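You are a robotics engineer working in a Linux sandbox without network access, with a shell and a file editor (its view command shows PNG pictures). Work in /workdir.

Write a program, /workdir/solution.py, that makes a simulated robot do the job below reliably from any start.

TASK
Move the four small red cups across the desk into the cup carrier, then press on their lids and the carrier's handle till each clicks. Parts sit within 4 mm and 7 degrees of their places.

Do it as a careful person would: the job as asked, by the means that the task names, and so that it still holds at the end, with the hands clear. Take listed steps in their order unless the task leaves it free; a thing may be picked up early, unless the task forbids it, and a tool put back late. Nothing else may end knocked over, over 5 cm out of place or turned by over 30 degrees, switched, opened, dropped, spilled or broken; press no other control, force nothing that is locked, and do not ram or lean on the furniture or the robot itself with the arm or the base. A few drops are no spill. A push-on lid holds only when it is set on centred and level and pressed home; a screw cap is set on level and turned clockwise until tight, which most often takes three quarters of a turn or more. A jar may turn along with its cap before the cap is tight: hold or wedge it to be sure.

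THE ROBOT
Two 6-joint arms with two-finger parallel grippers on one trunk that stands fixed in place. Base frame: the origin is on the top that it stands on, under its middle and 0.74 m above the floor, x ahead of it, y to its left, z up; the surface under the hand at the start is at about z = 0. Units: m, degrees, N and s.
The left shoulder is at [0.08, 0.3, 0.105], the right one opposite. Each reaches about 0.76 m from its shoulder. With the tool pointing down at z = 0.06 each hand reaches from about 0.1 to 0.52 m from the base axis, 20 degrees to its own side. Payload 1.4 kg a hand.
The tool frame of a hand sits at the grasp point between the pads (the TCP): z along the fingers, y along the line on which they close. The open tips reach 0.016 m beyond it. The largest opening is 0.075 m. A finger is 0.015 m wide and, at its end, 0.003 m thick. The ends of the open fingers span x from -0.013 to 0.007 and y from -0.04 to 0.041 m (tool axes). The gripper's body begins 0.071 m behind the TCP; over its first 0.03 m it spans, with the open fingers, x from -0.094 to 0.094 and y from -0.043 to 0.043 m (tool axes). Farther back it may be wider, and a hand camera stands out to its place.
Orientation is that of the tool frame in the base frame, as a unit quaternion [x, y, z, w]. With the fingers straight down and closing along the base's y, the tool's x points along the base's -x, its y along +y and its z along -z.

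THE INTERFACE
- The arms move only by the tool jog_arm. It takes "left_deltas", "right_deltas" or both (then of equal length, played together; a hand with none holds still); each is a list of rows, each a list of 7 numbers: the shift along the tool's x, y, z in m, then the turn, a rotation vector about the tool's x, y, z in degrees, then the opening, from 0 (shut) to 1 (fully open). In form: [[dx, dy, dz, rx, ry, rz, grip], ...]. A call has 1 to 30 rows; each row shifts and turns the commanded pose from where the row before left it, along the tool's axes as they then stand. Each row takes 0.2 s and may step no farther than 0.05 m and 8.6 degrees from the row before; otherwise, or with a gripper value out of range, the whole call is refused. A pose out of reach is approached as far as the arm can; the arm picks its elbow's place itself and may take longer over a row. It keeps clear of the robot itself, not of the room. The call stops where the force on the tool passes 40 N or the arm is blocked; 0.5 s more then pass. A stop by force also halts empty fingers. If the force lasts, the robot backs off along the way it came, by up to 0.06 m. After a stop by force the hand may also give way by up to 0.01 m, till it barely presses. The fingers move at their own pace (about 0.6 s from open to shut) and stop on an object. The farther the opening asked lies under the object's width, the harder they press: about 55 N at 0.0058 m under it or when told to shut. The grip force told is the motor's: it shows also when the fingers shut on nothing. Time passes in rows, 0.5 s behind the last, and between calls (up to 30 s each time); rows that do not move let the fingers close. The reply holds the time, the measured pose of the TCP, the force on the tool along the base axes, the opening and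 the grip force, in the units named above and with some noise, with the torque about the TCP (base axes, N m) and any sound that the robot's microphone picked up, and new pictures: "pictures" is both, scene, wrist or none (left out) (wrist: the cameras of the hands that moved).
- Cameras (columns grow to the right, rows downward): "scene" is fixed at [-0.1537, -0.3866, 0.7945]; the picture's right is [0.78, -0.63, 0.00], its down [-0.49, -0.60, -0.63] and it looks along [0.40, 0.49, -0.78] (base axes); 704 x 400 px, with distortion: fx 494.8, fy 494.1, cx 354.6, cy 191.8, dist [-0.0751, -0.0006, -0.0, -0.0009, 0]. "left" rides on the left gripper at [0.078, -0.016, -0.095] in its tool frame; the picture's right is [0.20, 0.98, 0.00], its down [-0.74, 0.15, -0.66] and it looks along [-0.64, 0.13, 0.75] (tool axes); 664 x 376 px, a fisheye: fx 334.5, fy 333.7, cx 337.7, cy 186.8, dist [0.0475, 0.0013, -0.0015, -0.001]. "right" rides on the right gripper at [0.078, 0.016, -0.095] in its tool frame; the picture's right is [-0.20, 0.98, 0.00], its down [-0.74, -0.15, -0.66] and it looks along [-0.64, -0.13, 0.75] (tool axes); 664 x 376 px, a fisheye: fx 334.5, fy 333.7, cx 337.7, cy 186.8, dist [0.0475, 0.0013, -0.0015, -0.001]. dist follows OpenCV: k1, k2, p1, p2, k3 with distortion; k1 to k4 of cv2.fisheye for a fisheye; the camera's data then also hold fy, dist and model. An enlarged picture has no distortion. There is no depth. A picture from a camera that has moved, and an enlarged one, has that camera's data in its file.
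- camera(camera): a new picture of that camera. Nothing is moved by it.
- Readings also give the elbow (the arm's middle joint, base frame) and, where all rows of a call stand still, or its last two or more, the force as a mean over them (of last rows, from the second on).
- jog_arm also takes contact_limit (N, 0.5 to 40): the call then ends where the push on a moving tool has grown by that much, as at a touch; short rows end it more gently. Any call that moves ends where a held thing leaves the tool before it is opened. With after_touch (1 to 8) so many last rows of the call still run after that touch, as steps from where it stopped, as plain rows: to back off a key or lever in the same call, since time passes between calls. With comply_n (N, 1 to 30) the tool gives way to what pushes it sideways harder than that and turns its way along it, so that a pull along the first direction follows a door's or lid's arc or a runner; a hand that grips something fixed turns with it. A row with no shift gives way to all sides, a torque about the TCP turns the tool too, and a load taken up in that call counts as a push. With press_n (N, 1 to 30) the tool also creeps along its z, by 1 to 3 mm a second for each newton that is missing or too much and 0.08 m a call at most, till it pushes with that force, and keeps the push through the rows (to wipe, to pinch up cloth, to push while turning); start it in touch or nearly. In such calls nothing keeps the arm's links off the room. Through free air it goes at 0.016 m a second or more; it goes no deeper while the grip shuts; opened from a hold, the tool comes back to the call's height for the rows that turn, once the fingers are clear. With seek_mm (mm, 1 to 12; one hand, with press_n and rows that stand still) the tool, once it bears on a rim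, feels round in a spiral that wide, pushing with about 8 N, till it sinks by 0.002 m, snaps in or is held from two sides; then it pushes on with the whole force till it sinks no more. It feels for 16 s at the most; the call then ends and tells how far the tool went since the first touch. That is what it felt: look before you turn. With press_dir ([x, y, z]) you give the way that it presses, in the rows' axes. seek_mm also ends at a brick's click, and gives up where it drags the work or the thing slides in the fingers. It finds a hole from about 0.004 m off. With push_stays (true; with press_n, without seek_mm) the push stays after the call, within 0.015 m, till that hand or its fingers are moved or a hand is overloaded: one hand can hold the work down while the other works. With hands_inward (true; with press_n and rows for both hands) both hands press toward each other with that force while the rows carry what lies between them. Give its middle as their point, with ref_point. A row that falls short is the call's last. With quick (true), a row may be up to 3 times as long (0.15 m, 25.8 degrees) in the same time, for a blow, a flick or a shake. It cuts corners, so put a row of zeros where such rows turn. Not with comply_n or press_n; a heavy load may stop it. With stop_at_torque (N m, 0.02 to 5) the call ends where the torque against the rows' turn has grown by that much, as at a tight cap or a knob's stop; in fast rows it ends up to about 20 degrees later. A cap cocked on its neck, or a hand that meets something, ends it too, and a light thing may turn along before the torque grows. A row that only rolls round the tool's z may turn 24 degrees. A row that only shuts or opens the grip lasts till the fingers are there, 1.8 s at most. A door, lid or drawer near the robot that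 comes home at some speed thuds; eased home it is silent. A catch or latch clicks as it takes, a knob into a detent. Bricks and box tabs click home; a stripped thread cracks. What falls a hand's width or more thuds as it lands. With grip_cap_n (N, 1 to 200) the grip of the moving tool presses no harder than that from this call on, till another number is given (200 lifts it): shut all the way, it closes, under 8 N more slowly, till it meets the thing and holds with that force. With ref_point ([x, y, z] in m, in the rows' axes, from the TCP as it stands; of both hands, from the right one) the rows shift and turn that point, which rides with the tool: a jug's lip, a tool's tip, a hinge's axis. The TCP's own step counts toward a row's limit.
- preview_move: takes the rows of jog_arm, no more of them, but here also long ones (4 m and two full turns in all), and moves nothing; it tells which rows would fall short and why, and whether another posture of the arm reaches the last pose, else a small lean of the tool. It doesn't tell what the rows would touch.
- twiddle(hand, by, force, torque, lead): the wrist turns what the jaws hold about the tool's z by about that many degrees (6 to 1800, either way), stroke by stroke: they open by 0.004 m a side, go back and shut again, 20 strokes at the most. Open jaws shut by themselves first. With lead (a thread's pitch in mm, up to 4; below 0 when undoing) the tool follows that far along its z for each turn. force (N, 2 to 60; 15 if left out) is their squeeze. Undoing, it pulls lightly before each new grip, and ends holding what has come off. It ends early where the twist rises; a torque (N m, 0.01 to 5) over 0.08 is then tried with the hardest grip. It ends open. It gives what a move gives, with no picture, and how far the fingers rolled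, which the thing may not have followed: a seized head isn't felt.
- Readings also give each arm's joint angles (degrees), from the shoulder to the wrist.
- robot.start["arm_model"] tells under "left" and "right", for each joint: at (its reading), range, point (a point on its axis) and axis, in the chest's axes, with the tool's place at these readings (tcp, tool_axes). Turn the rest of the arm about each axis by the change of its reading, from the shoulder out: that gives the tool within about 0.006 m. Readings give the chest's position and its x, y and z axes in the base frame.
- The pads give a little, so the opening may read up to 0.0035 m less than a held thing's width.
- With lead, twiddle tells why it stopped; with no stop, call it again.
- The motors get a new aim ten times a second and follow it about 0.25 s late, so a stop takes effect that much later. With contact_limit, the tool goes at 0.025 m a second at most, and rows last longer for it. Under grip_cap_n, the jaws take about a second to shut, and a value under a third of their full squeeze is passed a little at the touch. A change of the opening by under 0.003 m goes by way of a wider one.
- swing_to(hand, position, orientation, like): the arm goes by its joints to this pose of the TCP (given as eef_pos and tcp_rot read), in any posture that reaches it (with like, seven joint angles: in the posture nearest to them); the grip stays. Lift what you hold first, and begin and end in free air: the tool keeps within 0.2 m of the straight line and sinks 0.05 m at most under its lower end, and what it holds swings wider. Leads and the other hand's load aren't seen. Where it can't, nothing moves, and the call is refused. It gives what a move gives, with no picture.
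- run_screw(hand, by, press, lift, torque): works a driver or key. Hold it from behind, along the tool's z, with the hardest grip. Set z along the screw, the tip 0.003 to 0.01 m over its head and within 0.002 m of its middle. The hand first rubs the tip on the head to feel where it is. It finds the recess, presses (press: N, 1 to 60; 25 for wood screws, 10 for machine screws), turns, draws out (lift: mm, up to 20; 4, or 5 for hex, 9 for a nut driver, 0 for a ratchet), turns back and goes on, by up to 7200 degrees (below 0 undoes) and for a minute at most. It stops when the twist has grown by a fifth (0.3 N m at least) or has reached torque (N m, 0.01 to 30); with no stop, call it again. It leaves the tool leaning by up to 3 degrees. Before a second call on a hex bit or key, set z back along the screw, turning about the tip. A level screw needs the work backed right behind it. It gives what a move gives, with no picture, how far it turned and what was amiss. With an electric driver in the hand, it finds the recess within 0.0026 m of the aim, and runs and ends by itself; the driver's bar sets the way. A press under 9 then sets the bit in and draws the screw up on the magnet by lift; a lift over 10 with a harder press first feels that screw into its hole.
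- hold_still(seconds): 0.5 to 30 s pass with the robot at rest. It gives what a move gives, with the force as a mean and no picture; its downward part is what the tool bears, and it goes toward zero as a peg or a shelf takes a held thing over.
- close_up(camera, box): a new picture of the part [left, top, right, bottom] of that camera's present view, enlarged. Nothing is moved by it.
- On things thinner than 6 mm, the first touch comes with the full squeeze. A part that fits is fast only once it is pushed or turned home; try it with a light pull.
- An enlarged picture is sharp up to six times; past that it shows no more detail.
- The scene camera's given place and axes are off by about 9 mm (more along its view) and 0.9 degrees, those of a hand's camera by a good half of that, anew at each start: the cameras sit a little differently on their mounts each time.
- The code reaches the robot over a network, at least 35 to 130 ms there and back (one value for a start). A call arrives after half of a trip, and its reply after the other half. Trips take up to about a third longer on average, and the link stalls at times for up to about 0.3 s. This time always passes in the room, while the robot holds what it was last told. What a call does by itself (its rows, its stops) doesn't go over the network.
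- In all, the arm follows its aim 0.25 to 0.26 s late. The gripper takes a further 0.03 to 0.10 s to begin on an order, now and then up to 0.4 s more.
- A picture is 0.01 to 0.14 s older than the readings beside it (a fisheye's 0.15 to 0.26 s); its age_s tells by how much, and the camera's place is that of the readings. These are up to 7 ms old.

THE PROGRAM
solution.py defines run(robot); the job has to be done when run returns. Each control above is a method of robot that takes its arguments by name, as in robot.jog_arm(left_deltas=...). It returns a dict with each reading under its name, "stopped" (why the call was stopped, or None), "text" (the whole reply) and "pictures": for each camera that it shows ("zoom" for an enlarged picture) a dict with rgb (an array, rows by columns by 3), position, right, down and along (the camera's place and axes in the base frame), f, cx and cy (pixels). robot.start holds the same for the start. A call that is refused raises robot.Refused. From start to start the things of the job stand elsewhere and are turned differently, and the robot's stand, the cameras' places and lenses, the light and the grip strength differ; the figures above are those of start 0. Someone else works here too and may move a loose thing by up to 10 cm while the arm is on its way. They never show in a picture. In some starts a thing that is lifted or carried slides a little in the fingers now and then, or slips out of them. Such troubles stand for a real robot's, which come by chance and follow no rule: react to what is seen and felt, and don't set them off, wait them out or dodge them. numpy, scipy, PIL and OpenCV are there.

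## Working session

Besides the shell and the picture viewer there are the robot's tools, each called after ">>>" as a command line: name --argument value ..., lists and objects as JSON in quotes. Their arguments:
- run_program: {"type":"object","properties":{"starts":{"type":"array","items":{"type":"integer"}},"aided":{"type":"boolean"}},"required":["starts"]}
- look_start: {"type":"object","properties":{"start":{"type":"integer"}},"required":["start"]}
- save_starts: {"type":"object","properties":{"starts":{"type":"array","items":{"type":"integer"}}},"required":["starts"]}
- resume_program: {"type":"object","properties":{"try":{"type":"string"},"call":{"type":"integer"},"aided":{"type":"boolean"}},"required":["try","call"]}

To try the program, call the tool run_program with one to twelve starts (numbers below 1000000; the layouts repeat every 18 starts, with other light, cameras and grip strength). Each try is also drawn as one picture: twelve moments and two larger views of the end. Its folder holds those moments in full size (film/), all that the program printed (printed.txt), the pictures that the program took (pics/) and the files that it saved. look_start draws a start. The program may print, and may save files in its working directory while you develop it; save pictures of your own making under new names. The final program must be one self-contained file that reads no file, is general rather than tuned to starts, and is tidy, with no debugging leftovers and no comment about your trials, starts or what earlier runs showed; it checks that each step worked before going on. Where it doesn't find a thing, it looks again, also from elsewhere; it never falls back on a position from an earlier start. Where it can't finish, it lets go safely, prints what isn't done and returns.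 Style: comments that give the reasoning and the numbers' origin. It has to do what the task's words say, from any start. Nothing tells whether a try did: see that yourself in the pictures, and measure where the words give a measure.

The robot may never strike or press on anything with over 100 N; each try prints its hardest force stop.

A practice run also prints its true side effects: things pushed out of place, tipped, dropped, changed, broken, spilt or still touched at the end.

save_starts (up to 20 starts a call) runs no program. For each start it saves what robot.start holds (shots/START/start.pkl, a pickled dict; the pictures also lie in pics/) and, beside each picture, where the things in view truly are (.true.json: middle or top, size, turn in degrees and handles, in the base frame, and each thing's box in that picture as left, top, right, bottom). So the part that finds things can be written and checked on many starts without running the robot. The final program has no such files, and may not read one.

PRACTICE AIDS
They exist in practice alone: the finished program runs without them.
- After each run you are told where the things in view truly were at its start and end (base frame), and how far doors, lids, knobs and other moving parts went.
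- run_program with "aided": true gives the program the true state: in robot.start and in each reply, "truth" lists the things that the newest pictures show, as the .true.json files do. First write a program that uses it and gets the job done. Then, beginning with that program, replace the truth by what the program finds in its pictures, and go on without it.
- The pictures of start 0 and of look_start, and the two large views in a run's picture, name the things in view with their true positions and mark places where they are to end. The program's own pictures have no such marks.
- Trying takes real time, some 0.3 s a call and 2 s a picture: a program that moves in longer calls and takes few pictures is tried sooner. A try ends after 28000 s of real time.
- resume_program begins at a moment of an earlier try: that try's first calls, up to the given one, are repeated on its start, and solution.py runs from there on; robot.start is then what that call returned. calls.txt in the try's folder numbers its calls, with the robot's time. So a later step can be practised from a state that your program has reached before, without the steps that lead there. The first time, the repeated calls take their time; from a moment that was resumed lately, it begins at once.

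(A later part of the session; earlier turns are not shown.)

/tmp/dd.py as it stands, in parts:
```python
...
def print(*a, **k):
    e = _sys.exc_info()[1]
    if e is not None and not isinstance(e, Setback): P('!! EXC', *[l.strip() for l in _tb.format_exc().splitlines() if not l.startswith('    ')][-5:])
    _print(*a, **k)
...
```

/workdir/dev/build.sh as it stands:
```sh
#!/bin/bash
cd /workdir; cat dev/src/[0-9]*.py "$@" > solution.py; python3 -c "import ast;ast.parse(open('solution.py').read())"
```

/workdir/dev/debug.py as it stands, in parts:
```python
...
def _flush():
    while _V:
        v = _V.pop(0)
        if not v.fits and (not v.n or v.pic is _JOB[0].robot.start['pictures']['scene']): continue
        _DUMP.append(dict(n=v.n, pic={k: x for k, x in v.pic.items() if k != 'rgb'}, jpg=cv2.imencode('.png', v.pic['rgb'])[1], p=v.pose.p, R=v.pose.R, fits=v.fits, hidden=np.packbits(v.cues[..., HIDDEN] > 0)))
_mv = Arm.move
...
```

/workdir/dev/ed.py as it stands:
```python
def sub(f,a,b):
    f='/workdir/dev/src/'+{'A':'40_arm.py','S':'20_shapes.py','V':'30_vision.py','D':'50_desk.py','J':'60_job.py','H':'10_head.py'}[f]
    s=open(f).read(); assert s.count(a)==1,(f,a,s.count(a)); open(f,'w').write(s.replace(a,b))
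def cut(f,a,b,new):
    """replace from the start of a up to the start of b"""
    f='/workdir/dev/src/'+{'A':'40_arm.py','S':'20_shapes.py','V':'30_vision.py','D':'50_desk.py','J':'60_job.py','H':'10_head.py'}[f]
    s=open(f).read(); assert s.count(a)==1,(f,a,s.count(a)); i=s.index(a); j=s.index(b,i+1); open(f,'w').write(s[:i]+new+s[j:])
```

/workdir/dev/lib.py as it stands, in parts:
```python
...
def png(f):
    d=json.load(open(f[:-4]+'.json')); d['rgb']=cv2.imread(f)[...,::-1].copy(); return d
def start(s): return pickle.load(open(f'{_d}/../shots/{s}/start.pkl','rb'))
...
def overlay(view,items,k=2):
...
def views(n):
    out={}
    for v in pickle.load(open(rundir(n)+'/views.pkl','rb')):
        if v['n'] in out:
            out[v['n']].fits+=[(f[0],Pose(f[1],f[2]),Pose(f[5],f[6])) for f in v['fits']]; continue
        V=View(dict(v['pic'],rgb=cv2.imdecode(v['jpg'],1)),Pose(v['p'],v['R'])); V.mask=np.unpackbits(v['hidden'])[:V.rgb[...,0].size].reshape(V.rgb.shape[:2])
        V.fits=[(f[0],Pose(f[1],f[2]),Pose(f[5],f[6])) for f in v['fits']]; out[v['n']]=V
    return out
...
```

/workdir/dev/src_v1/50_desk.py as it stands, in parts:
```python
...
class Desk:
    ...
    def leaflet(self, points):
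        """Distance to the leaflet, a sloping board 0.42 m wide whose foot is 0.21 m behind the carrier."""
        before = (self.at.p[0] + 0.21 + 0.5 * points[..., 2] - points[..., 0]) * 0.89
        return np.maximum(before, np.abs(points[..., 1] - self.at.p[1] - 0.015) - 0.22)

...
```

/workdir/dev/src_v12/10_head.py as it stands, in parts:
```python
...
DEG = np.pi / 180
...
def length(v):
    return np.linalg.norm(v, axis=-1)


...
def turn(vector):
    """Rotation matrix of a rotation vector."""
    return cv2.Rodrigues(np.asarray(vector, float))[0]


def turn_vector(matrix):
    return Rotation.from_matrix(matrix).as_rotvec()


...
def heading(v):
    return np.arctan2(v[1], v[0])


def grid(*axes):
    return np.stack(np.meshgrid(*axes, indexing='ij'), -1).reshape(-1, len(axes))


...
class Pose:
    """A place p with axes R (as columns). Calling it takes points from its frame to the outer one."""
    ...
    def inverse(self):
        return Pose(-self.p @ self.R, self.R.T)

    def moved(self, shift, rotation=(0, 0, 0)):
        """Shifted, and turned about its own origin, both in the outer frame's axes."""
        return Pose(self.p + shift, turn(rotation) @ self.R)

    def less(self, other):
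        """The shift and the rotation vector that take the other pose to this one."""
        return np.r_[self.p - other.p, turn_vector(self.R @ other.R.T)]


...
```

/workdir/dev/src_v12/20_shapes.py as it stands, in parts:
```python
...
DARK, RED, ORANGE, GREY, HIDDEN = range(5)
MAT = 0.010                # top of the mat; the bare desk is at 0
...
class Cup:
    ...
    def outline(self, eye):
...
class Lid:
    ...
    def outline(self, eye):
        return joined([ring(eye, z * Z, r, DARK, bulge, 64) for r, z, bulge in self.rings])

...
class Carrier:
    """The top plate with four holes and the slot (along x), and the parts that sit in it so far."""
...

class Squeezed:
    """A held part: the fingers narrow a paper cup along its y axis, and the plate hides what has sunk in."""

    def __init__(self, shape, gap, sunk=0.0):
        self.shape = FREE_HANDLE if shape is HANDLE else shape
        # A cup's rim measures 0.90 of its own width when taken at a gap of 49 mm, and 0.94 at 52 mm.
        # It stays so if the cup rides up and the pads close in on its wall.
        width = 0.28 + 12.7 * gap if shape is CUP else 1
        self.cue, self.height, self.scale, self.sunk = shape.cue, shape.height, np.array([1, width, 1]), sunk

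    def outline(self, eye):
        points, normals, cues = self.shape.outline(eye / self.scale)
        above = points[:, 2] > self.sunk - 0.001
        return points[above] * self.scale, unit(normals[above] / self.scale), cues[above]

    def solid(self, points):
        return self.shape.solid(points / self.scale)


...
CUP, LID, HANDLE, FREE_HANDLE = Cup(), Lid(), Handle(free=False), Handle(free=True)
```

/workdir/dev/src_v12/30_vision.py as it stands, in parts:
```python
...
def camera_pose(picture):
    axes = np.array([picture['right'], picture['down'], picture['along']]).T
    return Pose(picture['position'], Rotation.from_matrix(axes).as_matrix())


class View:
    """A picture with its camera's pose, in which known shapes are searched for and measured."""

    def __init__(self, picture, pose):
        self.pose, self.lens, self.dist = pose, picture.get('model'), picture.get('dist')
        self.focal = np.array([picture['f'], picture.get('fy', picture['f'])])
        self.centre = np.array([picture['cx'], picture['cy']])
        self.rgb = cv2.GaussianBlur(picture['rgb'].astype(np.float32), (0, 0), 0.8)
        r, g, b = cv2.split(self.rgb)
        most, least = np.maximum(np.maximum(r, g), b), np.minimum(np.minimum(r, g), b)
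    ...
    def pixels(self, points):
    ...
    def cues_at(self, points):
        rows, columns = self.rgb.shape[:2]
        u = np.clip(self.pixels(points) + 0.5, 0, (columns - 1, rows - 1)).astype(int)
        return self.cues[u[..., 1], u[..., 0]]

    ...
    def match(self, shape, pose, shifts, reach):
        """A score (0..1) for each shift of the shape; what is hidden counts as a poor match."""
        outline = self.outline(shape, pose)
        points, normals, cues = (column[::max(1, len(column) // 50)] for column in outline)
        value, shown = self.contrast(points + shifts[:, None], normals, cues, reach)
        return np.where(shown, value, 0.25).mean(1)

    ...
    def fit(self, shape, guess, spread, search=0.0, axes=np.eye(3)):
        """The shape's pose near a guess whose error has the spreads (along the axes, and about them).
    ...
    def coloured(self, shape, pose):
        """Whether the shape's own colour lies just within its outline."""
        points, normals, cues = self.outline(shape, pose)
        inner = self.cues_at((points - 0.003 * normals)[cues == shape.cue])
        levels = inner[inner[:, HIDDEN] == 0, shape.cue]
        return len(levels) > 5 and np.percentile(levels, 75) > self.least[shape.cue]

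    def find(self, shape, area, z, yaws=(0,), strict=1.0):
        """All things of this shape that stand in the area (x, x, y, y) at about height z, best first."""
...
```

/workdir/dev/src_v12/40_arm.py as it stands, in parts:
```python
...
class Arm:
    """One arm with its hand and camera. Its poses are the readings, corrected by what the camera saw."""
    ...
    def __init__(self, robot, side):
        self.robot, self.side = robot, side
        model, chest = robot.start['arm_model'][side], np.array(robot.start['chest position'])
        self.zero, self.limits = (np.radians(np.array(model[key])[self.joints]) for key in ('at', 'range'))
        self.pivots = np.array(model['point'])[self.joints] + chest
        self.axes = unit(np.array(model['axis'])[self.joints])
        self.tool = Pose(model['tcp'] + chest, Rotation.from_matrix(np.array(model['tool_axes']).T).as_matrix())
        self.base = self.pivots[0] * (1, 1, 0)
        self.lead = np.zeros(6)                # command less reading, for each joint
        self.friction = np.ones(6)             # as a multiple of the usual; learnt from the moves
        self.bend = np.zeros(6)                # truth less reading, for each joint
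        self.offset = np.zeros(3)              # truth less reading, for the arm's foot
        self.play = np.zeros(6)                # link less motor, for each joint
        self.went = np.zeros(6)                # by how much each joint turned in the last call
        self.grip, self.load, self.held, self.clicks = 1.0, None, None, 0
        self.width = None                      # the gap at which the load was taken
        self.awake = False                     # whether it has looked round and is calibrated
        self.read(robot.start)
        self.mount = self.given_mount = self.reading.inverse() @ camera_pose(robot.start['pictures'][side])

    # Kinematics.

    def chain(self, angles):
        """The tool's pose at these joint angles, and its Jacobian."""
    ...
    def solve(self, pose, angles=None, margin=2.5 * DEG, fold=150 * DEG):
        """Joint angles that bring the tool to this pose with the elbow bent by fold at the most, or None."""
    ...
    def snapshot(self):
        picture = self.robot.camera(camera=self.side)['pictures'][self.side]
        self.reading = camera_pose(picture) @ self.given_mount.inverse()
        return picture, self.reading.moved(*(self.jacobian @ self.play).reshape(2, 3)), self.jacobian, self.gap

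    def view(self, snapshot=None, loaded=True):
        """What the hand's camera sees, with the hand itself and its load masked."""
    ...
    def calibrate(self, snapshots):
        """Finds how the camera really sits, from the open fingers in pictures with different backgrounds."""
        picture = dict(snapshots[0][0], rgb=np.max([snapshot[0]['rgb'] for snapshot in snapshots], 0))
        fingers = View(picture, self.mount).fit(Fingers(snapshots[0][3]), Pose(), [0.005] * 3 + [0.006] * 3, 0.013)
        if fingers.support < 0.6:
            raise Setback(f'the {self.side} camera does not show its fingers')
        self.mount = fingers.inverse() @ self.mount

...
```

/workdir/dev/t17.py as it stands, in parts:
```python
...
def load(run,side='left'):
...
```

View /workdir/dev/m0.png

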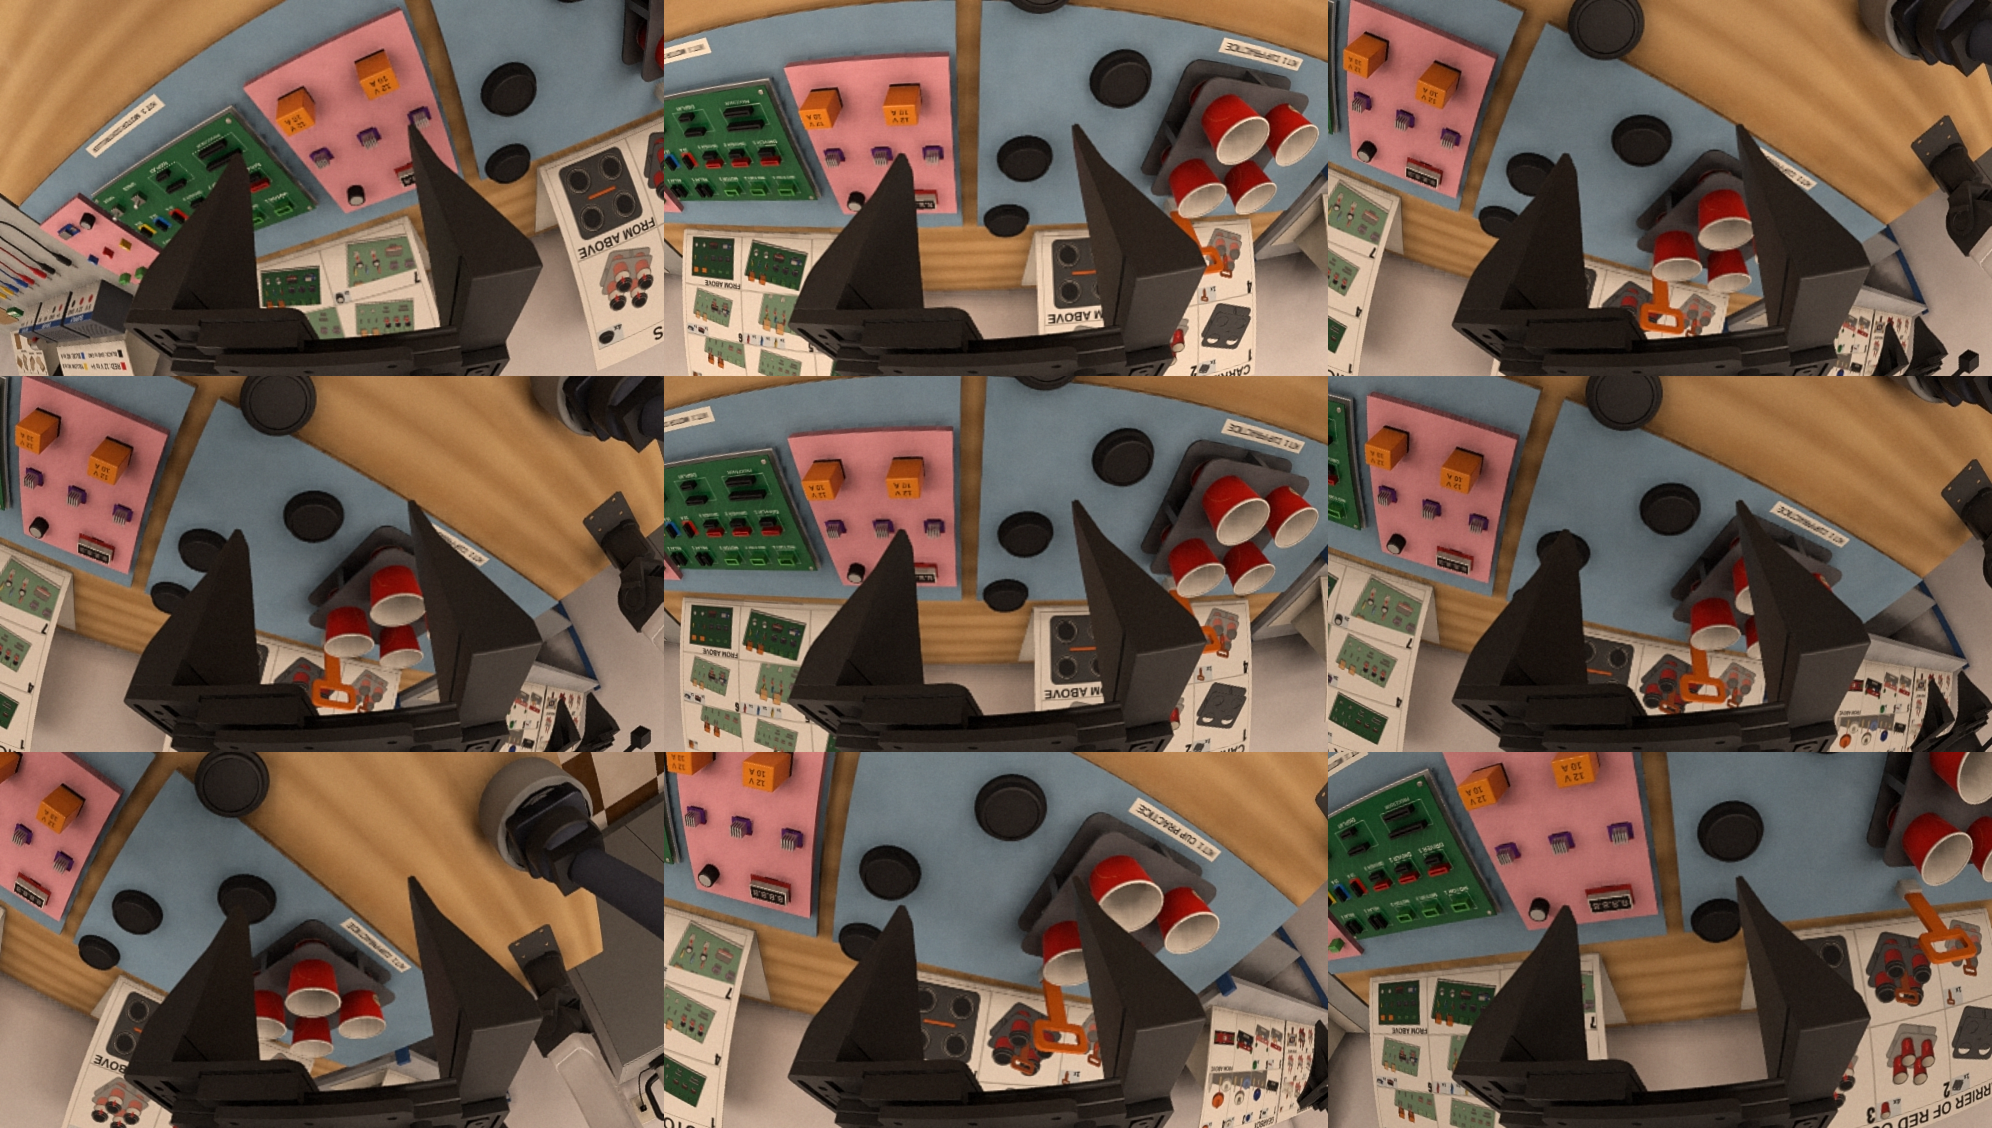

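>>> save_starts --starts '[2027]'

```text
shots/2027: start.pkl, pics/000_scene.true.json, pics/000_right.true.json, pics/000_left.true.json
```

```bash
cd /workdir; cat dev/lib.py; nproc; ls runs | wc -l; ls runs/041_* -d; ls runs/041_start*/ | head -20
```

```text
import glob,os,pickle,json,time
_d=os.path.dirname(os.path.abspath(__file__))
exec(''.join(open(f).read() for f in sorted(glob.glob(_d+'/src/[0-9]*.py'))))
np.set_printoptions(precision=1,suppress=True,linewidth=200)
def png(f):
    d=json.load(open(f[:-4]+'.json')); d['rgb']=cv2.imread(f)[...,::-1].copy(); return d
def start(s): return pickle.load(open(f'{_d}/../shots/{s}/start.pkl','rb'))
def truth(s,name):
    T={}
    for c in ['scene','left','right']:
        for t in json.load(open(f'{_d}/../shots/{s}/pics/000_{c}.true.json'))['things']: T[(t['name'],tuple(t['centre']))]=t
    return [t for t in T.values() if name in t['name']]
def overlay(view,items,k=2):
    im=cv2.resize(view.rgb[...,::-1],None,fx=k,fy=k,interpolation=cv2.INTER_CUBIC).clip(0,255)
    im=(255*(im/255.)**0.65).astype(np.uint8)
    h=cv2.resize(view.cues[...,HIDDEN].astype(np.uint8),None,fx=k,fy=k,interpolation=cv2.INTER_NEAREST)
    cv2.drawContours(im,cv2.findContours(h,cv2.RETR_LIST,cv2.CHAIN_APPROX_SIMPLE)[0],-1,(255,0,255),1)
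    for shape,pose in items:
        P,N,C=view.outline(shape,pose); off,sc,found,shown=view.edges(P,N,C,2)
        for u,o,f,s in zip(view.pixels(P),off,found,shown):
            if s and np.abs(u).max()<1e4: cv2.circle(im,tuple(int(v) for v in ((u+0.5)*k-0.5)*8),9,(0,255,0) if f and abs(o)<1 else (0,255,255),-1,cv2.LINE_AA,3)
    return im
def rundir(n): n=str(n).split(":")+["*"]; return glob.glob(f"{_d}/../runs/{int(n[0]):03d}_start{n[1]}")[0]
def views(n):
    out={}
    for v in pickle.load(open(rundir(n)+'/views.pkl','rb')):
        if v['n'] in out:
            out[v['n']].fits+=[(f[0],Pose(f[1],f[2]),Pose(f[5],f[6])) for f in v['fits']]; continue
        V=View(dict(v['pic'],rgb=cv2.imdecode(v['jpg'],1)),Pose(v['p'],v['R'])); V.mask=np.unpackbits(v['hidden'])[:V.rgb[...,0].size].reshape(V.rgb.shape[:2])
        V.fits=[(f[0],Pose(f[1],f[2]),Pose(f[5],f[6])) for f in v['fits']]; out[v['n']]=V
    return out
def calls(n): return pickle.load(open(rundir(n)+'/calls.pkl','rb'))
class Rob:
    def __init__(s,n): s.start=dict(calls(n)[0],pictures=start(0)['pictures'])
2
226
runs/041_start1045
runs/041_start1046
runs/041_start1047
runs/041_start1048
runs/041_start1050
runs/041_start1051
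runs/041_start1053
runs/041_start1055
runs/041_start1056
runs/041_start1058
runs/041_start1059
runs/041_start1142
runs/041_start1045/:
calls.pkl
calls.txt
film
film.png
log.txt
pics
printed.txt
solution.py
views.pkl

runs/041_start1046/:
calls.pkl
calls.txt
film
film.png
log.txt
pics
printed.txt
solution.py
```

```bash
cd /workdir/dev; cat > t47.py <<'EOF'
from lib import *
class R: start=start(2027)
arm=Arm(R,'right')
def snap(n):
    pic=png(f'../runs/044_start2027/pics/{n}_right.png')
    reading=camera_pose(pic)@arm.given_mount.inverse()
    ang=arm.solve(reading,None,-5*DEG,np.pi)
    return pic,reading,arm.chain(ang)[1],0.075
S={n:snap(n) for n in (156,159,162,163,166,169,172,175,178)}
arm.calibrate([S[n] for n in (156,159,162)])
print(arm.mount.p*1e3, arm.given_mount.p*1e3, turn_vector(arm.mount.R@arm.given_mount.R.T)/DEG)
c=Carrier()
for s in c.seats[:4]: s.filled=True
true=Pose((0.325,0.045,MAT),turn(-np.pi/2*Z))
ims=[]
for n in (163,166,169,172,175,178):
    v=arm.view(S[n])
    best=[]
    for dz in (0,0.02,0.04,-0.02):
        for dx,dy in grid((-0.03,0,0.03),(-0.03,0,0.03)):
            p=v.fit(c,true.moved((dx,dy,dz)),(0.03,0.03,0.03,0.08,0.08,0.1),0.02); best.append(p)
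    p=max(best,key=lambda p:p.merit*min(p.seen,0.5))
    print(n,'d',(p.p-true.p)*1e3,'rot',p.less(true)[3:]/DEG,'sup %.2f merit %.2f seen %.2f'%(p.support,p.merit,p.seen),p.spread[:3]*1e3,v.coloured(c,p))
    ims.append(overlay(v,[(c,p)],1))
cv2.imwrite('a.png',np.vstack([np.hstack(ims[:3]),np.hstack(ims[3:])]))
EOF
time python3 t47.py
```

```text
[  80.1   22.9 -103.5] [ 78.4  16.  -94.6] [-0. -0. -0.]
163 d [-6.3 19.4  8. ] rot [ 0.3 -3.   4.8] sup 0.77 merit 0.50 seen 0.65 [1.1 1.2 0.7] False
166 d [-8.8  0.5 -5. ] rot [-1.5 -2.7  4.2] sup 0.88 merit 0.62 seen 0.91 [0.5 0.8 0.4] False
169 d [-7.  16.   7.5] rot [ 0.1 -3.1  4.8] sup 0.80 merit 0.49 seen 0.40 [1.6 1.7 1.1] False
172 d [-6.3 28.4 13.5] rot [ 1.3 -3.   4.7] sup 0.80 merit 0.52 seen 0.82 [0.7 0.9 0.5] False
175 d [-1.5  7.9  1.4] rot [-0.3 -2.9  4.1] sup 0.82 merit 0.60 seen 0.52 [0.4 0.6 0.4] True
178 d [-12.   -7.9 -12.5] rot [-1.8 -2.3  4.3] sup 0.77 merit 0.63 seen 0.47 [0.7 1.1 0.8] False
real	0m25.300s
user	0m25.171s
sys	0m0.148s
```

```bash
cd /workdir/dev; cat > t48.py <<'EOF'
from lib import *
import sys
# plate colour, per run and camera
rows=[]
plate=np.vstack([grid((-0.075,0,0.075),(-0.075,0,0.075),(0.037,))])
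plate=np.array([p for p in np.vstack([plate,grid((-0.03,0.03),(0,),(0.037,)),grid((0,),(-0.03,0.03),(0.037,))]) if length(p[:2])>0.01 and length(p[:2])<0.1])
def rgb_at(v,P):
    r,c=v.rgb.shape[:2]; u=np.clip(v.pixels(P)+0.5,0,(c-1,r-1)).astype(int); return v.rgb[u[:,1],u[:,0]],u
for d in sorted(glob.glob('../runs/0[34]*/views.pkl')):
    try: D=pickle.load(open(d,'rb')); st,C=pickle.load(open(d.replace('views','calls'),'rb'))
    except Exception as e: continue
    done={'left':0,'right':0}
    acc={'left':[],'right':[]}
    for x in D:
        F=[f for f in x['fits'] if f[0]=='Carrier']
        if not F or not x['n'] or x['pic'].get('model')!='fisheye': continue
        side=C[x['n']-1][1].get('camera')
        if side not in done or done[side]>=4: continue
        done[side]+=1
        v=View(dict(x['pic'],rgb=cv2.imdecode(x['jpg'],1)),Pose(x['p'],x['R'])); m=np.unpackbits(x['hidden'])[:v.rgb[...,0].size].reshape(v.rgb.shape[:2])
        at=Pose(F[-1][1],F[-1][2]); col,u=rgb_at(v,at(plate)); col=col[m[u[:,1],u[:,0]]==0]
        col=col[(col[:,0]<1.5*col[:,1])&(col.max(1)<130)]
        if len(col)<2: continue
        fing=v.rgb[cv2.erode(m,np.ones((25,25),np.uint8))>0]
        acc[side].append(np.r_[np.median(col,0),np.median(fing,0)])
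    for side in acc:
        if acc[side]:
            a=np.median(acc[side],0); rows.append((d.split('/')[2],side,a))
pickle.dump(rows,open('t48.pkl','wb'))
sat=lambda c:(c.max()-c.min())/(c.max()+10)
rows.sort(key=lambda r:-sat(r[2][:3]))
print(len(rows))
for r in rows[:14]+rows[len(rows)//2-2:len(rows)//2+2]+rows[-4:]: print(r[0],r[1],r[2],'sat %.3f'%sat(r[2][:3]),'fing r/g %.2f b/g %.2f'%(r[2][3]/r[2][4],r[2][5]/r[2][4]),'plate r/g %.2f b/g %.2f'%(r[2][0]/r[2][1],r[2][2]/r[2][1]))
EOF
time python3 t48.py; cat >> t47.py <<'EOF'
    
EOF
python3 - <<'EOF'
from PIL import Image
import numpy as np
im=np.array(Image.open('/workdir/runs/044_start2027/pics/166_right.png')).astype(float)
for nm,(x,y) in dict(plate=(560,95),plate2=(515,135),plate3=(505,165),finger=(200,260),finger2=(490,260),mat=(350,100),leaf=(370,270),label=(570,50)).items():
    print(nm,np.median(im[y-3:y+4,x-3:x+4].reshape(-1,3),0))
EOF
```

```text
100
041_start1048 right [60.  49.2 45.4 29.8 23.4 19.4] sat 0.210 fing r/g 1.27 b/g 0.83 plate r/g 1.22 b/g 0.92
032_start217 right [93.4 74.  72.2 30.9 27.1 25.3] sat 0.205 fing r/g 1.14 b/g 0.93 plate r/g 1.26 b/g 0.98
032_start225 right [88.8 78.5 68.7 22.5 20.6 18.5] sat 0.204 fing r/g 1.09 b/g 0.90 plate r/g 1.13 b/g 0.88
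041_start1046 right [51.1 42.4 39.1 21.8 16.7 14.1] sat 0.197 fing r/g 1.31 b/g 0.84 plate r/g 1.21 b/g 0.92
042_start11 right [83.2 73.3 65.9 35.5 31.  27.5] sat 0.186 fing r/g 1.15 b/g 0.89 plate r/g 1.14 b/g 0.90
032_start224 right [47.4 39.7 37.4 27.2 22.1 19. ] sat 0.173 fing r/g 1.23 b/g 0.86 plate r/g 1.19 b/g 0.94
030_start209 right [95.7 84.  77.6 28.6 23.9 21.9] sat 0.171 fing r/g 1.20 b/g 0.92 plate r/g 1.14 b/g 0.92
030_start203 right [58.8 53.  47.3 24.6 21.2 18. ] sat 0.167 fing r/g 1.16 b/g 0.85 plate r/g 1.11 b/g 0.89
032_start218 right [66.  60.2 54.  24.8 22.2 19.6] sat 0.157 fing r/g 1.12 b/g 0.88 plate r/g 1.09 b/g 0.90
034_start1002 left [82.1 88.8 98.3 33.7 33.5 34.3] sat 0.150 fing r/g 1.01 b/g 1.02 plate r/g 0.92 b/g 1.11
037_start1034 right [56.3 51.  46.4 24.6 20.8 17.3] sat 0.149 fing r/g 1.18 b/g 0.83 plate r/g 1.10 b/g 0.91
030_start208 right [58.8 52.7 48.9 23.1 20.1 18.3] sat 0.145 fing r/g 1.15 b/g 0.91 plate r/g 1.12 b/g 0.93
041_start1045 right [75.9 67.7 64.7 36.7 32.1 28.5] sat 0.130 fing r/g 1.14 b/g 0.89 plate r/g 1.12 b/g 0.96
032_start230 right [61.9 53.7 53.6 28.6 24.3 22.3] sat 0.115 fing r/g 1.18 b/g 0.92 plate r/g 1.15 b/g 1.00
030_start198 right [67.7 63.5 68.4 39.5 35.5 34.1] sat 0.062 fing r/g 1.11 b/g 0.96 plate r/g 1.07 b/g 1.08
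032_start234 right [68.4 63.6 66.2 40.  36.6 34.7] sat 0.061 fing r/g 1.09 b/g 0.95 plate r/g 1.08 b/g 1.04
040_start1124 left [77.7 72.5 72.6 32.6 27.2 24. ] sat 0.059 fing r/g 1.20 b/g 0.88 plate r/g 1.07 b/g 1.00
041_start1051 left [76.9 78.7 82.3 35.1 32.4 30.5] sat 0.058 fing r/g 1.08 b/g 0.94 plate r/g 0.98 b/g 1.05
040_start1088 left [73.7 74.5 75.2 30.9 28.  25.8] sat 0.018 fing r/g 1.11 b/g 0.92 plate r/g 0.99 b/g 1.01
042_start3 left [69.2 69.7 70.5 28.3 26.3 24.2] sat 0.017 fing r/g 1.07 b/g 0.92 plate r/g 0.99 b/g 1.01
040_start1054 left [62.1 61.5 62.5 23.3 20.4 18.7] sat 0.014 fing r/g 1.14 b/g 0.92 plate r/g 1.01 b/g 1.02
041_start1058 right [66.3 66.1 66.1 23.7 24.3 23.8] sat 0.003 fing r/g 0.98 b/g 0.98 plate r/g 1.00 b/g 1.00
plate [70. 59. 55.]
plate2 [14. 12. 11.]
plate3 [67. 58. 54.]
finger [30. 23. 19.]
finger2 [38. 30. 24.]
mat [110. 122. 127.]
leaf [173. 149. 126.]
label [166. 144. 124.]
real	0m13.601s
user	0m9.753s
sys	0m2.925s
```

```bash
cd /workdir/dev; cat > t49.py <<'EOF'
import glob,cv2,numpy as np,re,pickle
rows=[]
def white(f):
    im=cv2.GaussianBlur(cv2.imread(f)[...,::-1].astype(np.float32),(0,0),1.5)[::2,::2].reshape(-1,3)
    l=im.min(1); ok=im.max(1)<250
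    im,l=im[ok],l[ok]
    w=np.median(im[l>=np.percentile(l,98)],0); return w
seen=set()
for d in sorted(glob.glob('../runs/0*'),reverse=True):
    s=d.split('start')[1]
    if s in seen: continue
    seen.add(s)
    for side in ('left','right'):
        fs=sorted(glob.glob(f'{d}/pics/*_{side}.png'))[1:]
        if len(fs)<6: continue
        W=np.array([white(f) for f in fs[:6]]); c=np.log(W[:,[0,2]]/W[:,[1]])
        rows.append((d.split('/')[2],side,np.median(c,0),c.std(0),np.median(W[:,1])))
pickle.dump(rows,open('t49.pkl','wb'))
A=np.array([r[2] for r in rows]); np.set_printoptions(precision=3,suppress=True)
print(len(rows),'log r/g, log b/g pct 0,1,5,50,95,99,100'); print(np.percentile(A,[0,1,5,50,95,99,100],axis=0).T); print(np.corrcoef(A.T)[0,1], np.median([r[3] for r in rows],0))
rows.sort(key=lambda r:r[2][1]-r[2][0])
for r in rows[:12]+rows[-5:]: print(r)
EOF
time python3 t49.py
```

```text
342 log r/g, log b/g pct 0,1,5,50,95,99,100
[[-0.04  -0.025  0.005  0.063  0.107  0.137  0.148]
 [-0.165 -0.148 -0.13  -0.078 -0.02  -0.01   0.018]]
-0.6689861535524017 [0.001 0.001]
('025_start69', 'left', array([ 0.14 , -0.152], dtype=float32), array([0.001, 0.001], dtype=float32), np.float32(162.34518))
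('044_start2027', 'right', array([ 0.136, -0.145], dtype=float32), array([0.001, 0.001], dtype=float32), np.float32(188.67572))
('041_start1048', 'right', array([ 0.138, -0.138], dtype=float32), array([0.001, 0.   ], dtype=float32), np.float32(162.92705))
('033_start1008', 'right', array([ 0.104, -0.165], dtype=float32), array([0.001, 0.001], dtype=float32), np.float32(164.22083))
('024_start64', 'right', array([ 0.124, -0.141], dtype=float32), array([0.001, 0.002], dtype=float32), np.float32(179.98712))
('032_start224', 'right', array([ 0.125, -0.128], dtype=float32), array([0.001, 0.002], dtype=float32), np.float32(149.16891))
('035_start1014', 'right', array([ 0.14 , -0.113], dtype=float32), array([0.002, 0.002], dtype=float32), np.float32(172.89731))
('037_start1034', 'left', array([ 0.114, -0.138], dtype=float32), array([0.001, 0.002], dtype=float32), np.float32(153.41907))
('024_start62', 'left', array([ 0.148, -0.102], dtype=float32), array([0.008, 0.001], dtype=float32), np.float32(192.46469))
('026_start70', 'left', array([ 0.088, -0.162], dtype=float32), array([0.002, 0.001], dtype=float32), np.float32(190.07985))
('033_start1008', 'left', array([ 0.098, -0.151], dtype=float32), array([0.001, 0.001], dtype=float32), np.float32(153.7544))
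('044_start2025', 'right', array([ 0.106, -0.139], dtype=float32), array([0.001, 0.001], dtype=float32), np.float32(181.80002))
('035_start1012', 'left', array([-0.033, -0.018], dtype=float32), array([0.001, 0.001], dtype=float32), np.float32(169.19495))
('041_start1058', 'right', array([-0.033, -0.013], dtype=float32), array([0.001, 0.011], dtype=float32), np.float32(169.96786))
('034_start1002', 'left', array([-0.02,  0.  ], dtype=float32), array([0.001, 0.001], dtype=float32), np.float32(207.50623))
('033_start1000', 'right', array([-0.026, -0.005], dtype=float32), array([0.002, 0.002], dtype=float32), np.float32(180.77826))
('022_start23', 'left', array([-0.04 , -0.011], dtype=float32), array([0.002, 0.001], dtype=float32), np.float32(190.27795))
real	1m3.599s
user	0m48.626s
sys	0m7.593s
```

```bash
cd /workdir/dev; cat > t50.py <<'EOF'
import glob,cv2,numpy as np,re,pickle
np.set_printoptions(precision=3,suppress=True,linewidth=200)
def white(rgb):
    im=cv2.GaussianBlur(rgb.astype(np.float32),(0,0),0.8).reshape(-1,3)
    l=im.min(1)
    w=np.median(im[l>=np.percentile(l,98)],0); return np.r_[np.log(w[[0,2]]/w[1]),w.max()]
R={(r[0].split('start')[1],r[1]):r[2] for r in pickle.load(open('t49.pkl','rb'))}
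out=[];sc=[]
for f in sorted(glob.glob('../shots/*/start.pkl')):
    s=f.split('/')[2]; st=pickle.load(open(f,'rb'))
    sc.append(white(st['pictures']['scene']['rgb']))
    for side in ('left','right'):
        if (s,side) in R: w=white(st['pictures'][side]['rgb']); out.append(np.r_[w[:2]-R[s,side],w[2]])
print(len(out)); print(np.percentile(out,[0,5,50,95,100],axis=0).T)
print('scene',len(sc)); print(np.percentile(sc,[0,5,50,95,100],axis=0).T)
for d in ('044_start2027','044_start2028','044_start2018','043_start2007'):
    for side in ('left','right'):
        W=np.array([white(cv2.imread(f)[...,::-1]) for f in sorted(glob.glob(f'../runs/{d}/pics/*_{side}.png'))])
        if len(W): print(d,side,len(W),np.percentile(W,[0,5,50,95,100],axis=0).T.ravel())
print([ (k,v) for k,v in R.items() if k[0] in('217','225','1046','11')])
EOF
time python3 t50.py; ls ../runs/044_start2027/pics | head -5
```

```text
26
[[ -0.006  -0.004  -0.001   0.002   0.006]
 [ -0.002  -0.001   0.001   0.004   0.006]
 [158.976 162.82  193.372 229.865 236.583]]
scene 19
[[  0.012   0.018   0.062   0.082   0.102]
 [ -0.088  -0.084  -0.042  -0.017  -0.007]
 [175.348 183.595 204.019 231.509 234.269]]
044_start2027 left 50 [  0.098   0.099   0.101   0.105   0.106  -0.116  -0.115  -0.112  -0.106  -0.103 194.383 199.748 217.651 234.427 248.036]
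044_start2027 right 10 [  0.131   0.132   0.135   0.137   0.137  -0.145  -0.145  -0.143  -0.141  -0.14  200.145 201.433 216.902 236.475 244.276]
044_start2028 left 73 [  0.007   0.008   0.013   0.014   0.023  -0.055  -0.054  -0.052  -0.01   -0.003 143.147 159.207 170.108 181.962 188.524]
044_start2028 right 48 [  0.051   0.051   0.06    0.061   0.064  -0.082  -0.082  -0.08   -0.03   -0.029 148.259 156.785 168.716 184.964 203.317]
044_start2018 left 91 [  0.066   0.067   0.069   0.072   0.087  -0.069  -0.069  -0.067  -0.047  -0.039 159.816 188.955 215.447 231.676 242.52 ]
044_start2018 right 16 [  0.074   0.074   0.075   0.077   0.078  -0.059  -0.058  -0.055  -0.052  -0.052 217.423 218.307 235.271 240.644 241.459]
043_start2007 left 101 [  0.038   0.039   0.043   0.047   0.125  -0.12   -0.118  -0.113  -0.081  -0.07  139.255 151.95  173.647 189.131 194.692]
043_start2007 right 16 [  0.035   0.036   0.037   0.04    0.041  -0.106  -0.106  -0.103  -0.101  -0.099 178.299 178.824 193.126 200.501 202.791]
[(('11', 'left'), array([ 0.079, -0.101], dtype=float32)), (('11', 'right'), array([ 0.072, -0.1  ], dtype=float32)), (('1046', 'left'), array([ 0.01 , -0.052], dtype=float32)), (('1046', 'right'), array([ 0.13 , -0.107], dtype=float32)), (('225', 'left'), array([ 0.07 , -0.089], dtype=float32)), (('225', 'right'), array([ 0.044, -0.099], dtype=float32)), (('217', 'left'), array([ 0.065, -0.044], dtype=float32)), (('217', 'right'), array([ 0.054, -0.052], dtype=float32))]
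000_left.json
000_left.png
000_right.json
000_right.png
000_scene.json
real	0m13.152s
user	0m12.535s
sys	0m0.318s
```

```bash
cd /workdir/dev; cp -r src src_v12b 2>/dev/null; diff -r src src_v12 && rm -r src_v12b; python3 - <<'EOF'
from ed import *
sub('V','''class View:
''','''def white_balance(picture):
    """Gains for red, green and blue that take out a camera's colour cast, which reaches a tenth either way."""
    rgb = cv2.blur(picture['rgb'], (3, 3)).reshape(-1, 3)
    # The whitest thing in view is the leaflet. Without a cast its paper is a slightly warm white.
    paper = np.median(rgb[rgb.min(1) >= np.percentile(rgb.min(1), 98)], 0)
    return np.clip(np.array([1.065, 1, 0.925]) * paper[1] / paper, 0.85, 1.15)


class View:
''')
sub('A','''        self.mount = self.given_mount = self.reading.inverse() @ camera_pose(robot.start['pictures'][side])
''','''        self.mount = self.given_mount = self.reading.inverse() @ camera_pose(robot.start['pictures'][side])
        self.gains = white_balance(robot.start['pictures'][side])
''')
sub('A','''        self.reading = camera_pose(picture) @ self.given_mount.inverse()
''','''        picture = dict(picture, rgb=picture['rgb'] * self.gains)
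        self.reading = camera_pose(picture) @ self.given_mount.inverse()
''')
EOF
sed -i "s/cv2.imencode('.png', v.pic\['rgb'\])/cv2.imencode('.png', np.clip(v.pic['rgb'] + 0.5, 0, 255).astype(np.uint8))/" debug.py; grep -n imencode debug.py
cat > t51.py <<'EOF'
from lib import *
# margin of the plate's colour, before and after balancing, in the first views of each camera
out=[]
for d in sorted(glob.glob('../runs/0[34]*/views.pkl')):
    try: D=pickle.load(open(d,'rb')); st,C=pickle.load(open(d.replace('views','calls'),'rb'))
    except Exception as e: continue
    done={'left':0,'right':0}
    for x in D:
        F=[f for f in x['fits'] if f[0]=='Carrier']
        if not F or not x['n'] or x['pic'].get('model')!='fisheye': continue
        side=C[x['n']-1][1].get('camera')
        if side not in done or done[side]>=3: continue
        done[side]+=1
        try: g=white_balance(png(os.path.dirname(d)+f'/pics/000_{side}.png'))
        except Exception: continue
        c=Carrier()
        if side=='right':
            for s in c.seats[:4]: s.filled=True
        row=[]
        for gg in (1,g):
            v=View(dict(x['pic'],rgb=cv2.imdecode(x['jpg'],1)*gg),Pose(x['p'],x['R'])); v.cues[...,HIDDEN]=np.unpackbits(x['hidden'])[:v.rgb[...,0].size].reshape(v.rgb.shape[:2])
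            at=Pose(F[-1][1],F[-1][2]); P,N,Cu=v.outline(c,at); inner=v.cues_at((P-0.003*N)[Cu==GREY]); lv=inner[inner[:,HIDDEN]==0,GREY]
            p=v.fit(c,at,(0.003,)*3+(0.01,)*3)
            row+=[np.percentile(lv,75) if len(lv) else -1,np.percentile(lv,50) if len(lv) else -1,v.match(c,at,np.zeros((1,3)),0.004)[0],p.support]
        out.append((d.split('/')[2],side,x['n'],np.array(row)))
np.set_printoptions(precision=2)
for side in ('left','right'):
    A=np.array([o[3] for o in out if o[1]==side]); print(side,len(A),'level75 level50 match support | balanced'); print(np.percentile(A,[0,2,10,50],axis=0))
for o in sorted(out,key=lambda o:o[3][0])[:8]: print(o)
print()
for o in sorted(out,key=lambda o:o[3][4])[:8]: print(o)
EOF
time python3 t51.py
```

```text
46:        _DUMP.append(dict(n=v.n, pic={k: x for k, x in v.pic.items() if k != 'rgb'}, jpg=cv2.imencode('.png', np.clip(v.pic['rgb'] + 0.5, 0, 255).astype(np.uint8))[1], p=v.pose.p, R=v.pose.R, fits=v.fits, hidden=np.packbits(v.cues[..., HIDDEN] > 0)))
left 162 level75 level50 match support | balanced
[[0.87 0.85 0.5  0.64 1.   1.   0.48 0.63]
 [1.   1.   0.72 0.74 1.   1.   0.73 0.74]
 [1.   1.   0.78 0.79 1.   1.   0.79 0.79]
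 [1.   1.   0.84 0.91 1.   1.   0.85 0.91]]
right 136 level75 level50 match support | balanced
[[0.5  0.31 0.35 0.37 0.86 0.73 0.34 0.35]
 [0.61 0.39 0.36 0.41 0.89 0.76 0.36 0.4 ]
 [0.87 0.66 0.47 0.56 0.95 0.8  0.52 0.55]
 [1.   0.91 0.6  0.82 1.   0.87 0.61 0.83]]
('041_start1048', 'right', 156, array([0.5 , 0.31, 0.47, 0.82, 0.98, 0.79, 0.68, 0.84]))
('032_start224', 'right', 143, array([0.57, 0.39, 0.47, 0.79, 0.9 , 0.78, 0.63, 0.82]))
('041_start1048', 'right', 156, array([0.61, 0.36, 0.44, 0.77, 1.  , 0.85, 0.54, 0.84]))
('032_start224', 'right', 143, array([0.62, 0.49, 0.49, 0.79, 0.99, 0.89, 0.6 , 0.82]))
('032_start224', 'right', 138, array([0.64, 0.48, 0.48, 0.76, 0.98, 0.88, 0.59, 0.82]))
('041_start1048', 'right', 151, array([0.68, 0.38, 0.43, 0.8 , 1.  , 0.88, 0.55, 0.9 ]))
('041_start1046', 'right', 143, array([0.69, 0.53, 0.51, 0.76, 1.  , 0.88, 0.6 , 0.84]))
('041_start1046', 'right', 143, array([0.7 , 0.48, 0.49, 0.81, 0.98, 0.82, 0.64, 0.83]))

('042_start3', 'right', 165, array([0.99, 0.93, 0.7 , 0.81, 0.86, 0.81, 0.66, 0.81]))
('041_start1053', 'right', 144, array([0.99, 0.93, 0.7 , 0.88, 0.87, 0.81, 0.64, 0.88]))
('030_start202', 'right', 162, array([1.  , 0.97, 0.69, 0.84, 0.87, 0.82, 0.63, 0.84]))
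('030_start207', 'right', 151, array([1.  , 0.98, 0.7 , 0.81, 0.89, 0.8 , 0.63, 0.81]))
('030_start208', 'right', 148, array([0.81, 0.75, 0.6 , 0.82, 0.9 , 0.84, 0.64, 0.82]))
('032_start224', 'right', 143, array([0.57, 0.39, 0.47, 0.79, 0.9 , 0.78, 0.63, 0.82]))
('037_start1034', 'right', 146, array([0.7 , 0.54, 0.52, 0.76, 0.91, 0.79, 0.64, 0.76]))
('030_start206', 'right', 151, array([0.89, 0.79, 0.64, 0.84, 0.91, 0.77, 0.63, 0.84]))
real	0m59.463s
user	0m55.368s
sys	0m2.843s
```

```bash
cd /workdir/dev; sed -e 's/for gg in (1,g):/for gg in (g,g*(1.04\/1.065,1,0.95\/0.925),g*(1.02\/1.065,1,0.97\/0.925)):/' -e '/^for o in sorted/d' t51.py > t52.py; (python3 t52.py > t52.out &) ; cat > t53.py <<'EOF'
from lib import *
class R: start=start(2027)
arm=Arm(R,'right'); print(arm.gains*100)
def snap(n):
    pic=png(f'../runs/044_start2027/pics/{n}_right.png'); pic['rgb']=pic['rgb']*arm.gains
    reading=camera_pose(pic)@arm.given_mount.inverse()
    ang=arm.solve(reading,None,-5*DEG,np.pi)
    return pic,reading,arm.chain(ang)[1],0.075
S={n:snap(n) for n in (156,159,162,163,166,169,172,175,178)}
arm.calibrate([S[n] for n in (156,159,162)])
print(arm.mount.p*1e3)
c=Carrier()
for s in c.seats[:4]: s.filled=True
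for n in (163,166,169,172,175,178):
    v=arm.view(S[n]); t=time.time()
    for rise in (0,-0.018,0.018):
        f=v.find(c,(0.1,0.52,-0.2,0.42),MAT+rise,np.arange(-45,45,6)*DEG-np.pi/2)
        if f: break
    print(n,rise,[(p.p*1e3,round(heading(p.R[:,0])/DEG),round(p.support,2),round(p.seen,2)) for p in f],round(time.time()-t))
EOF
time python3 t53.py; sleep 20; cat t52.out
```

```text
[ 93.2 100.  106.5]
[  80.1   22.9 -103.5]
163 0 [(array([319.3,  65. ,  17.7]), -85, np.float64(0.82), np.float64(0.66))] 11
166 0 [(array([316.3,  45.6,   4.9]), -86, np.float64(0.9), np.float64(0.91))] 10
169 0.018 [] 34
172 0 [(array([319.3,  74.1,  23.2]), -85, np.float64(0.85), np.float64(0.82))] 12
175 0 [(array([323.7,  53.1,  11.3]), -86, np.float64(0.89), np.float64(0.53))] 13
178 0 [(array([312.7,  36.8,  -2.2]), -86, np.float64(0.82), np.float64(0.47))] 7
left 162 level75 level50 match support | balanced
[[1.   1.   0.48 0.63 1.   1.   0.47 0.62 1.   1.   0.46 0.62]
 [1.   1.   0.73 0.74 1.   1.   0.74 0.75 1.   1.   0.75 0.75]
 [1.   1.   0.79 0.79 1.   1.   0.79 0.79 1.   1.   0.8  0.79]
 [1.   1.   0.85 0.91 1.   1.   0.86 0.91 1.   1.   0.86 0.91]]
right 136 level75 level50 match support | balanced
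[[0.86 0.73 0.34 0.35 1.   0.94 0.32 0.34 1.   1.   0.32 0.33]
 [0.89 0.76 0.36 0.4  1.   0.96 0.36 0.4  1.   1.   0.36 0.39]
 [0.95 0.8  0.52 0.55 1.   1.   0.55 0.56 1.   1.   0.55 0.57]
 [1.   0.87 0.61 0.83 1.   1.   0.65 0.83 1.   1.   0.65 0.83]]

real	1m29.330s
user	1m27.832s
sys	0m0.219s
```

```bash
cd /workdir/dev; python3 - <<'EOF'
from ed import *
sub('V','np.array([1.065, 1, 0.925])','np.array([1.04, 1, 0.95])')
sub('V','Without a cast its paper is a slightly warm white.','Where the grey plate looks grey, its paper is a warm white.')
EOF
cat > t54.py <<'EOF'
from lib import *
import random,collections
random.seed(1)
out=collections.defaultdict(list)
for d in sorted(glob.glob('../runs/0[34]*/views.pkl'))[-40:]:
    try: D=pickle.load(open(d,'rb')); st,C=pickle.load(open(d.replace('views','calls'),'rb'))
    except Exception as e: continue
    for name,shape in (('Cup',CUP),('Lid',LID),('Handle',HANDLE),('Squeezed',None)):
        xs=[x for x in D if x['n'] and x['pic'].get('model')=='fisheye' and any(f[0]==name for f in x['fits'])]
        if shape is None: xs=xs[-3:]; shape=Squeezed(HANDLE,0.007)
        for x in random.sample(xs,min(4,len(xs))):
            side=C[x['n']-1][1].get('camera')
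            g=white_balance(png(os.path.dirname(d)+f'/pics/000_{side}.png'))
            f=[f for f in x['fits'] if f[0]==name][-1]; at=Pose(f[1],f[2]); row=[]; ps=[]
            for gg in (1,g):
                v=View(dict(x['pic'],rgb=cv2.imdecode(x['jpg'],1)*gg),Pose(x['p'],x['R'])); v.cues[...,HIDDEN]=np.unpackbits(x['hidden'])[:v.rgb[...,0].size].reshape(v.rgb.shape[:2])
                p=v.fit(shape,at,(0.003,)*3+(0.04,)*3); ps.append(p)
                row+=[p.support,v.match(shape,at,np.zeros((1,3)),0.004)[0],v.coloured(shape,p)]
            out[name].append(row+[length(ps[0].p-ps[1].p)*1e3])
np.set_printoptions(precision=2)
for k,A in out.items():
    A=np.array(A,float); print(k,len(A),'support match coloured | balanced | shift mm'); print(np.percentile(A,[0,5,25,50,95,100],axis=0)); print(' dsup',np.percentile(A[:,3]-A[:,0],[0,5,50,95,100]),'dmatch',np.percentile(A[:,4]-A[:,1],[0,5,50,95,100]),'col',A[:,2].mean(),A[:,5].mean())
EOF
time python3 t54.py
```

```text
Cup 160 support match coloured | balanced | shift mm
[[0.33 0.36 0.   0.3  0.42 0.   0.  ]
 [0.62 0.43 0.   0.62 0.46 0.   0.01]
 [0.79 0.53 1.   0.8  0.62 1.   0.02]
 [0.91 0.66 1.   0.91 0.73 1.   0.03]
 [0.96 0.83 1.   0.97 0.85 1.   0.11]
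 [1.   0.9  1.   1.   0.9  1.   0.58]]
 dsup [-0.03 -0.02  0.    0.03  0.11] dmatch [-0.02 -0.01  0.06  0.17  0.21] col 0.925 0.925
Lid 160 support match coloured | balanced | shift mm
[[0.04 0.02 0.   0.04 0.02 0.   0.  ]
 [0.76 0.42 1.   0.75 0.42 1.   0.  ]
 [0.9  0.63 1.   0.9  0.63 1.   0.01]
 [0.97 0.89 1.   0.97 0.89 1.   0.02]
 [1.   1.   1.   1.   1.   1.   0.06]
 [1.   1.   1.   1.   1.   1.   0.27]]
 dsup [-0.05 -0.01  0.    0.01  0.05] dmatch [-0.01 -0.    0.    0.    0.01] col 0.99375 0.99375
Handle 160 support match coloured | balanced | shift mm
[[0.71 0.42 1.   0.71 0.42 1.   0.01]
 [0.82 0.53 1.   0.81 0.53 1.   0.01]
 [0.93 0.76 1.   0.93 0.76 1.   0.02]
 [0.96 0.87 1.   0.96 0.87 1.   0.05]
 [1.   0.98 1.   1.   0.98 1.   0.17]
 [1.   1.   1.   1.   1.   1.   0.53]]
 dsup [-0.05 -0.02  0.    0.02  0.06] dmatch [-0.04 -0.01  0.    0.02  0.04] col 1.0 1.0
Squeezed 120 support match coloured | balanced | shift mm
[[0.03 0.13 0.   0.03 0.13 0.   0.01]
 [0.85 0.63 1.   0.86 0.63 1.   0.01]
 [0.92 0.66 1.   0.92 0.66 1.   0.02]
 [0.96 0.67 1.   0.95 0.68 1.   0.04]
 [1.   0.73 1.   1.   0.73 1.   0.13]
 [1.   0.73 1.   1.   0.74 1.   0.26]]
 dsup [-0.03 -0.01  0.    0.01  0.03] dmatch [-0.   -0.    0.    0.01  0.02] col 0.975 0.975
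real	1m20.391s
user	1m17.554s
sys	0m2.188s
```

```bash
cd /workdir; dev/build.sh dev/debug.py; awk 'length>120' dev/src/*.py
```

```text
(no output)
```

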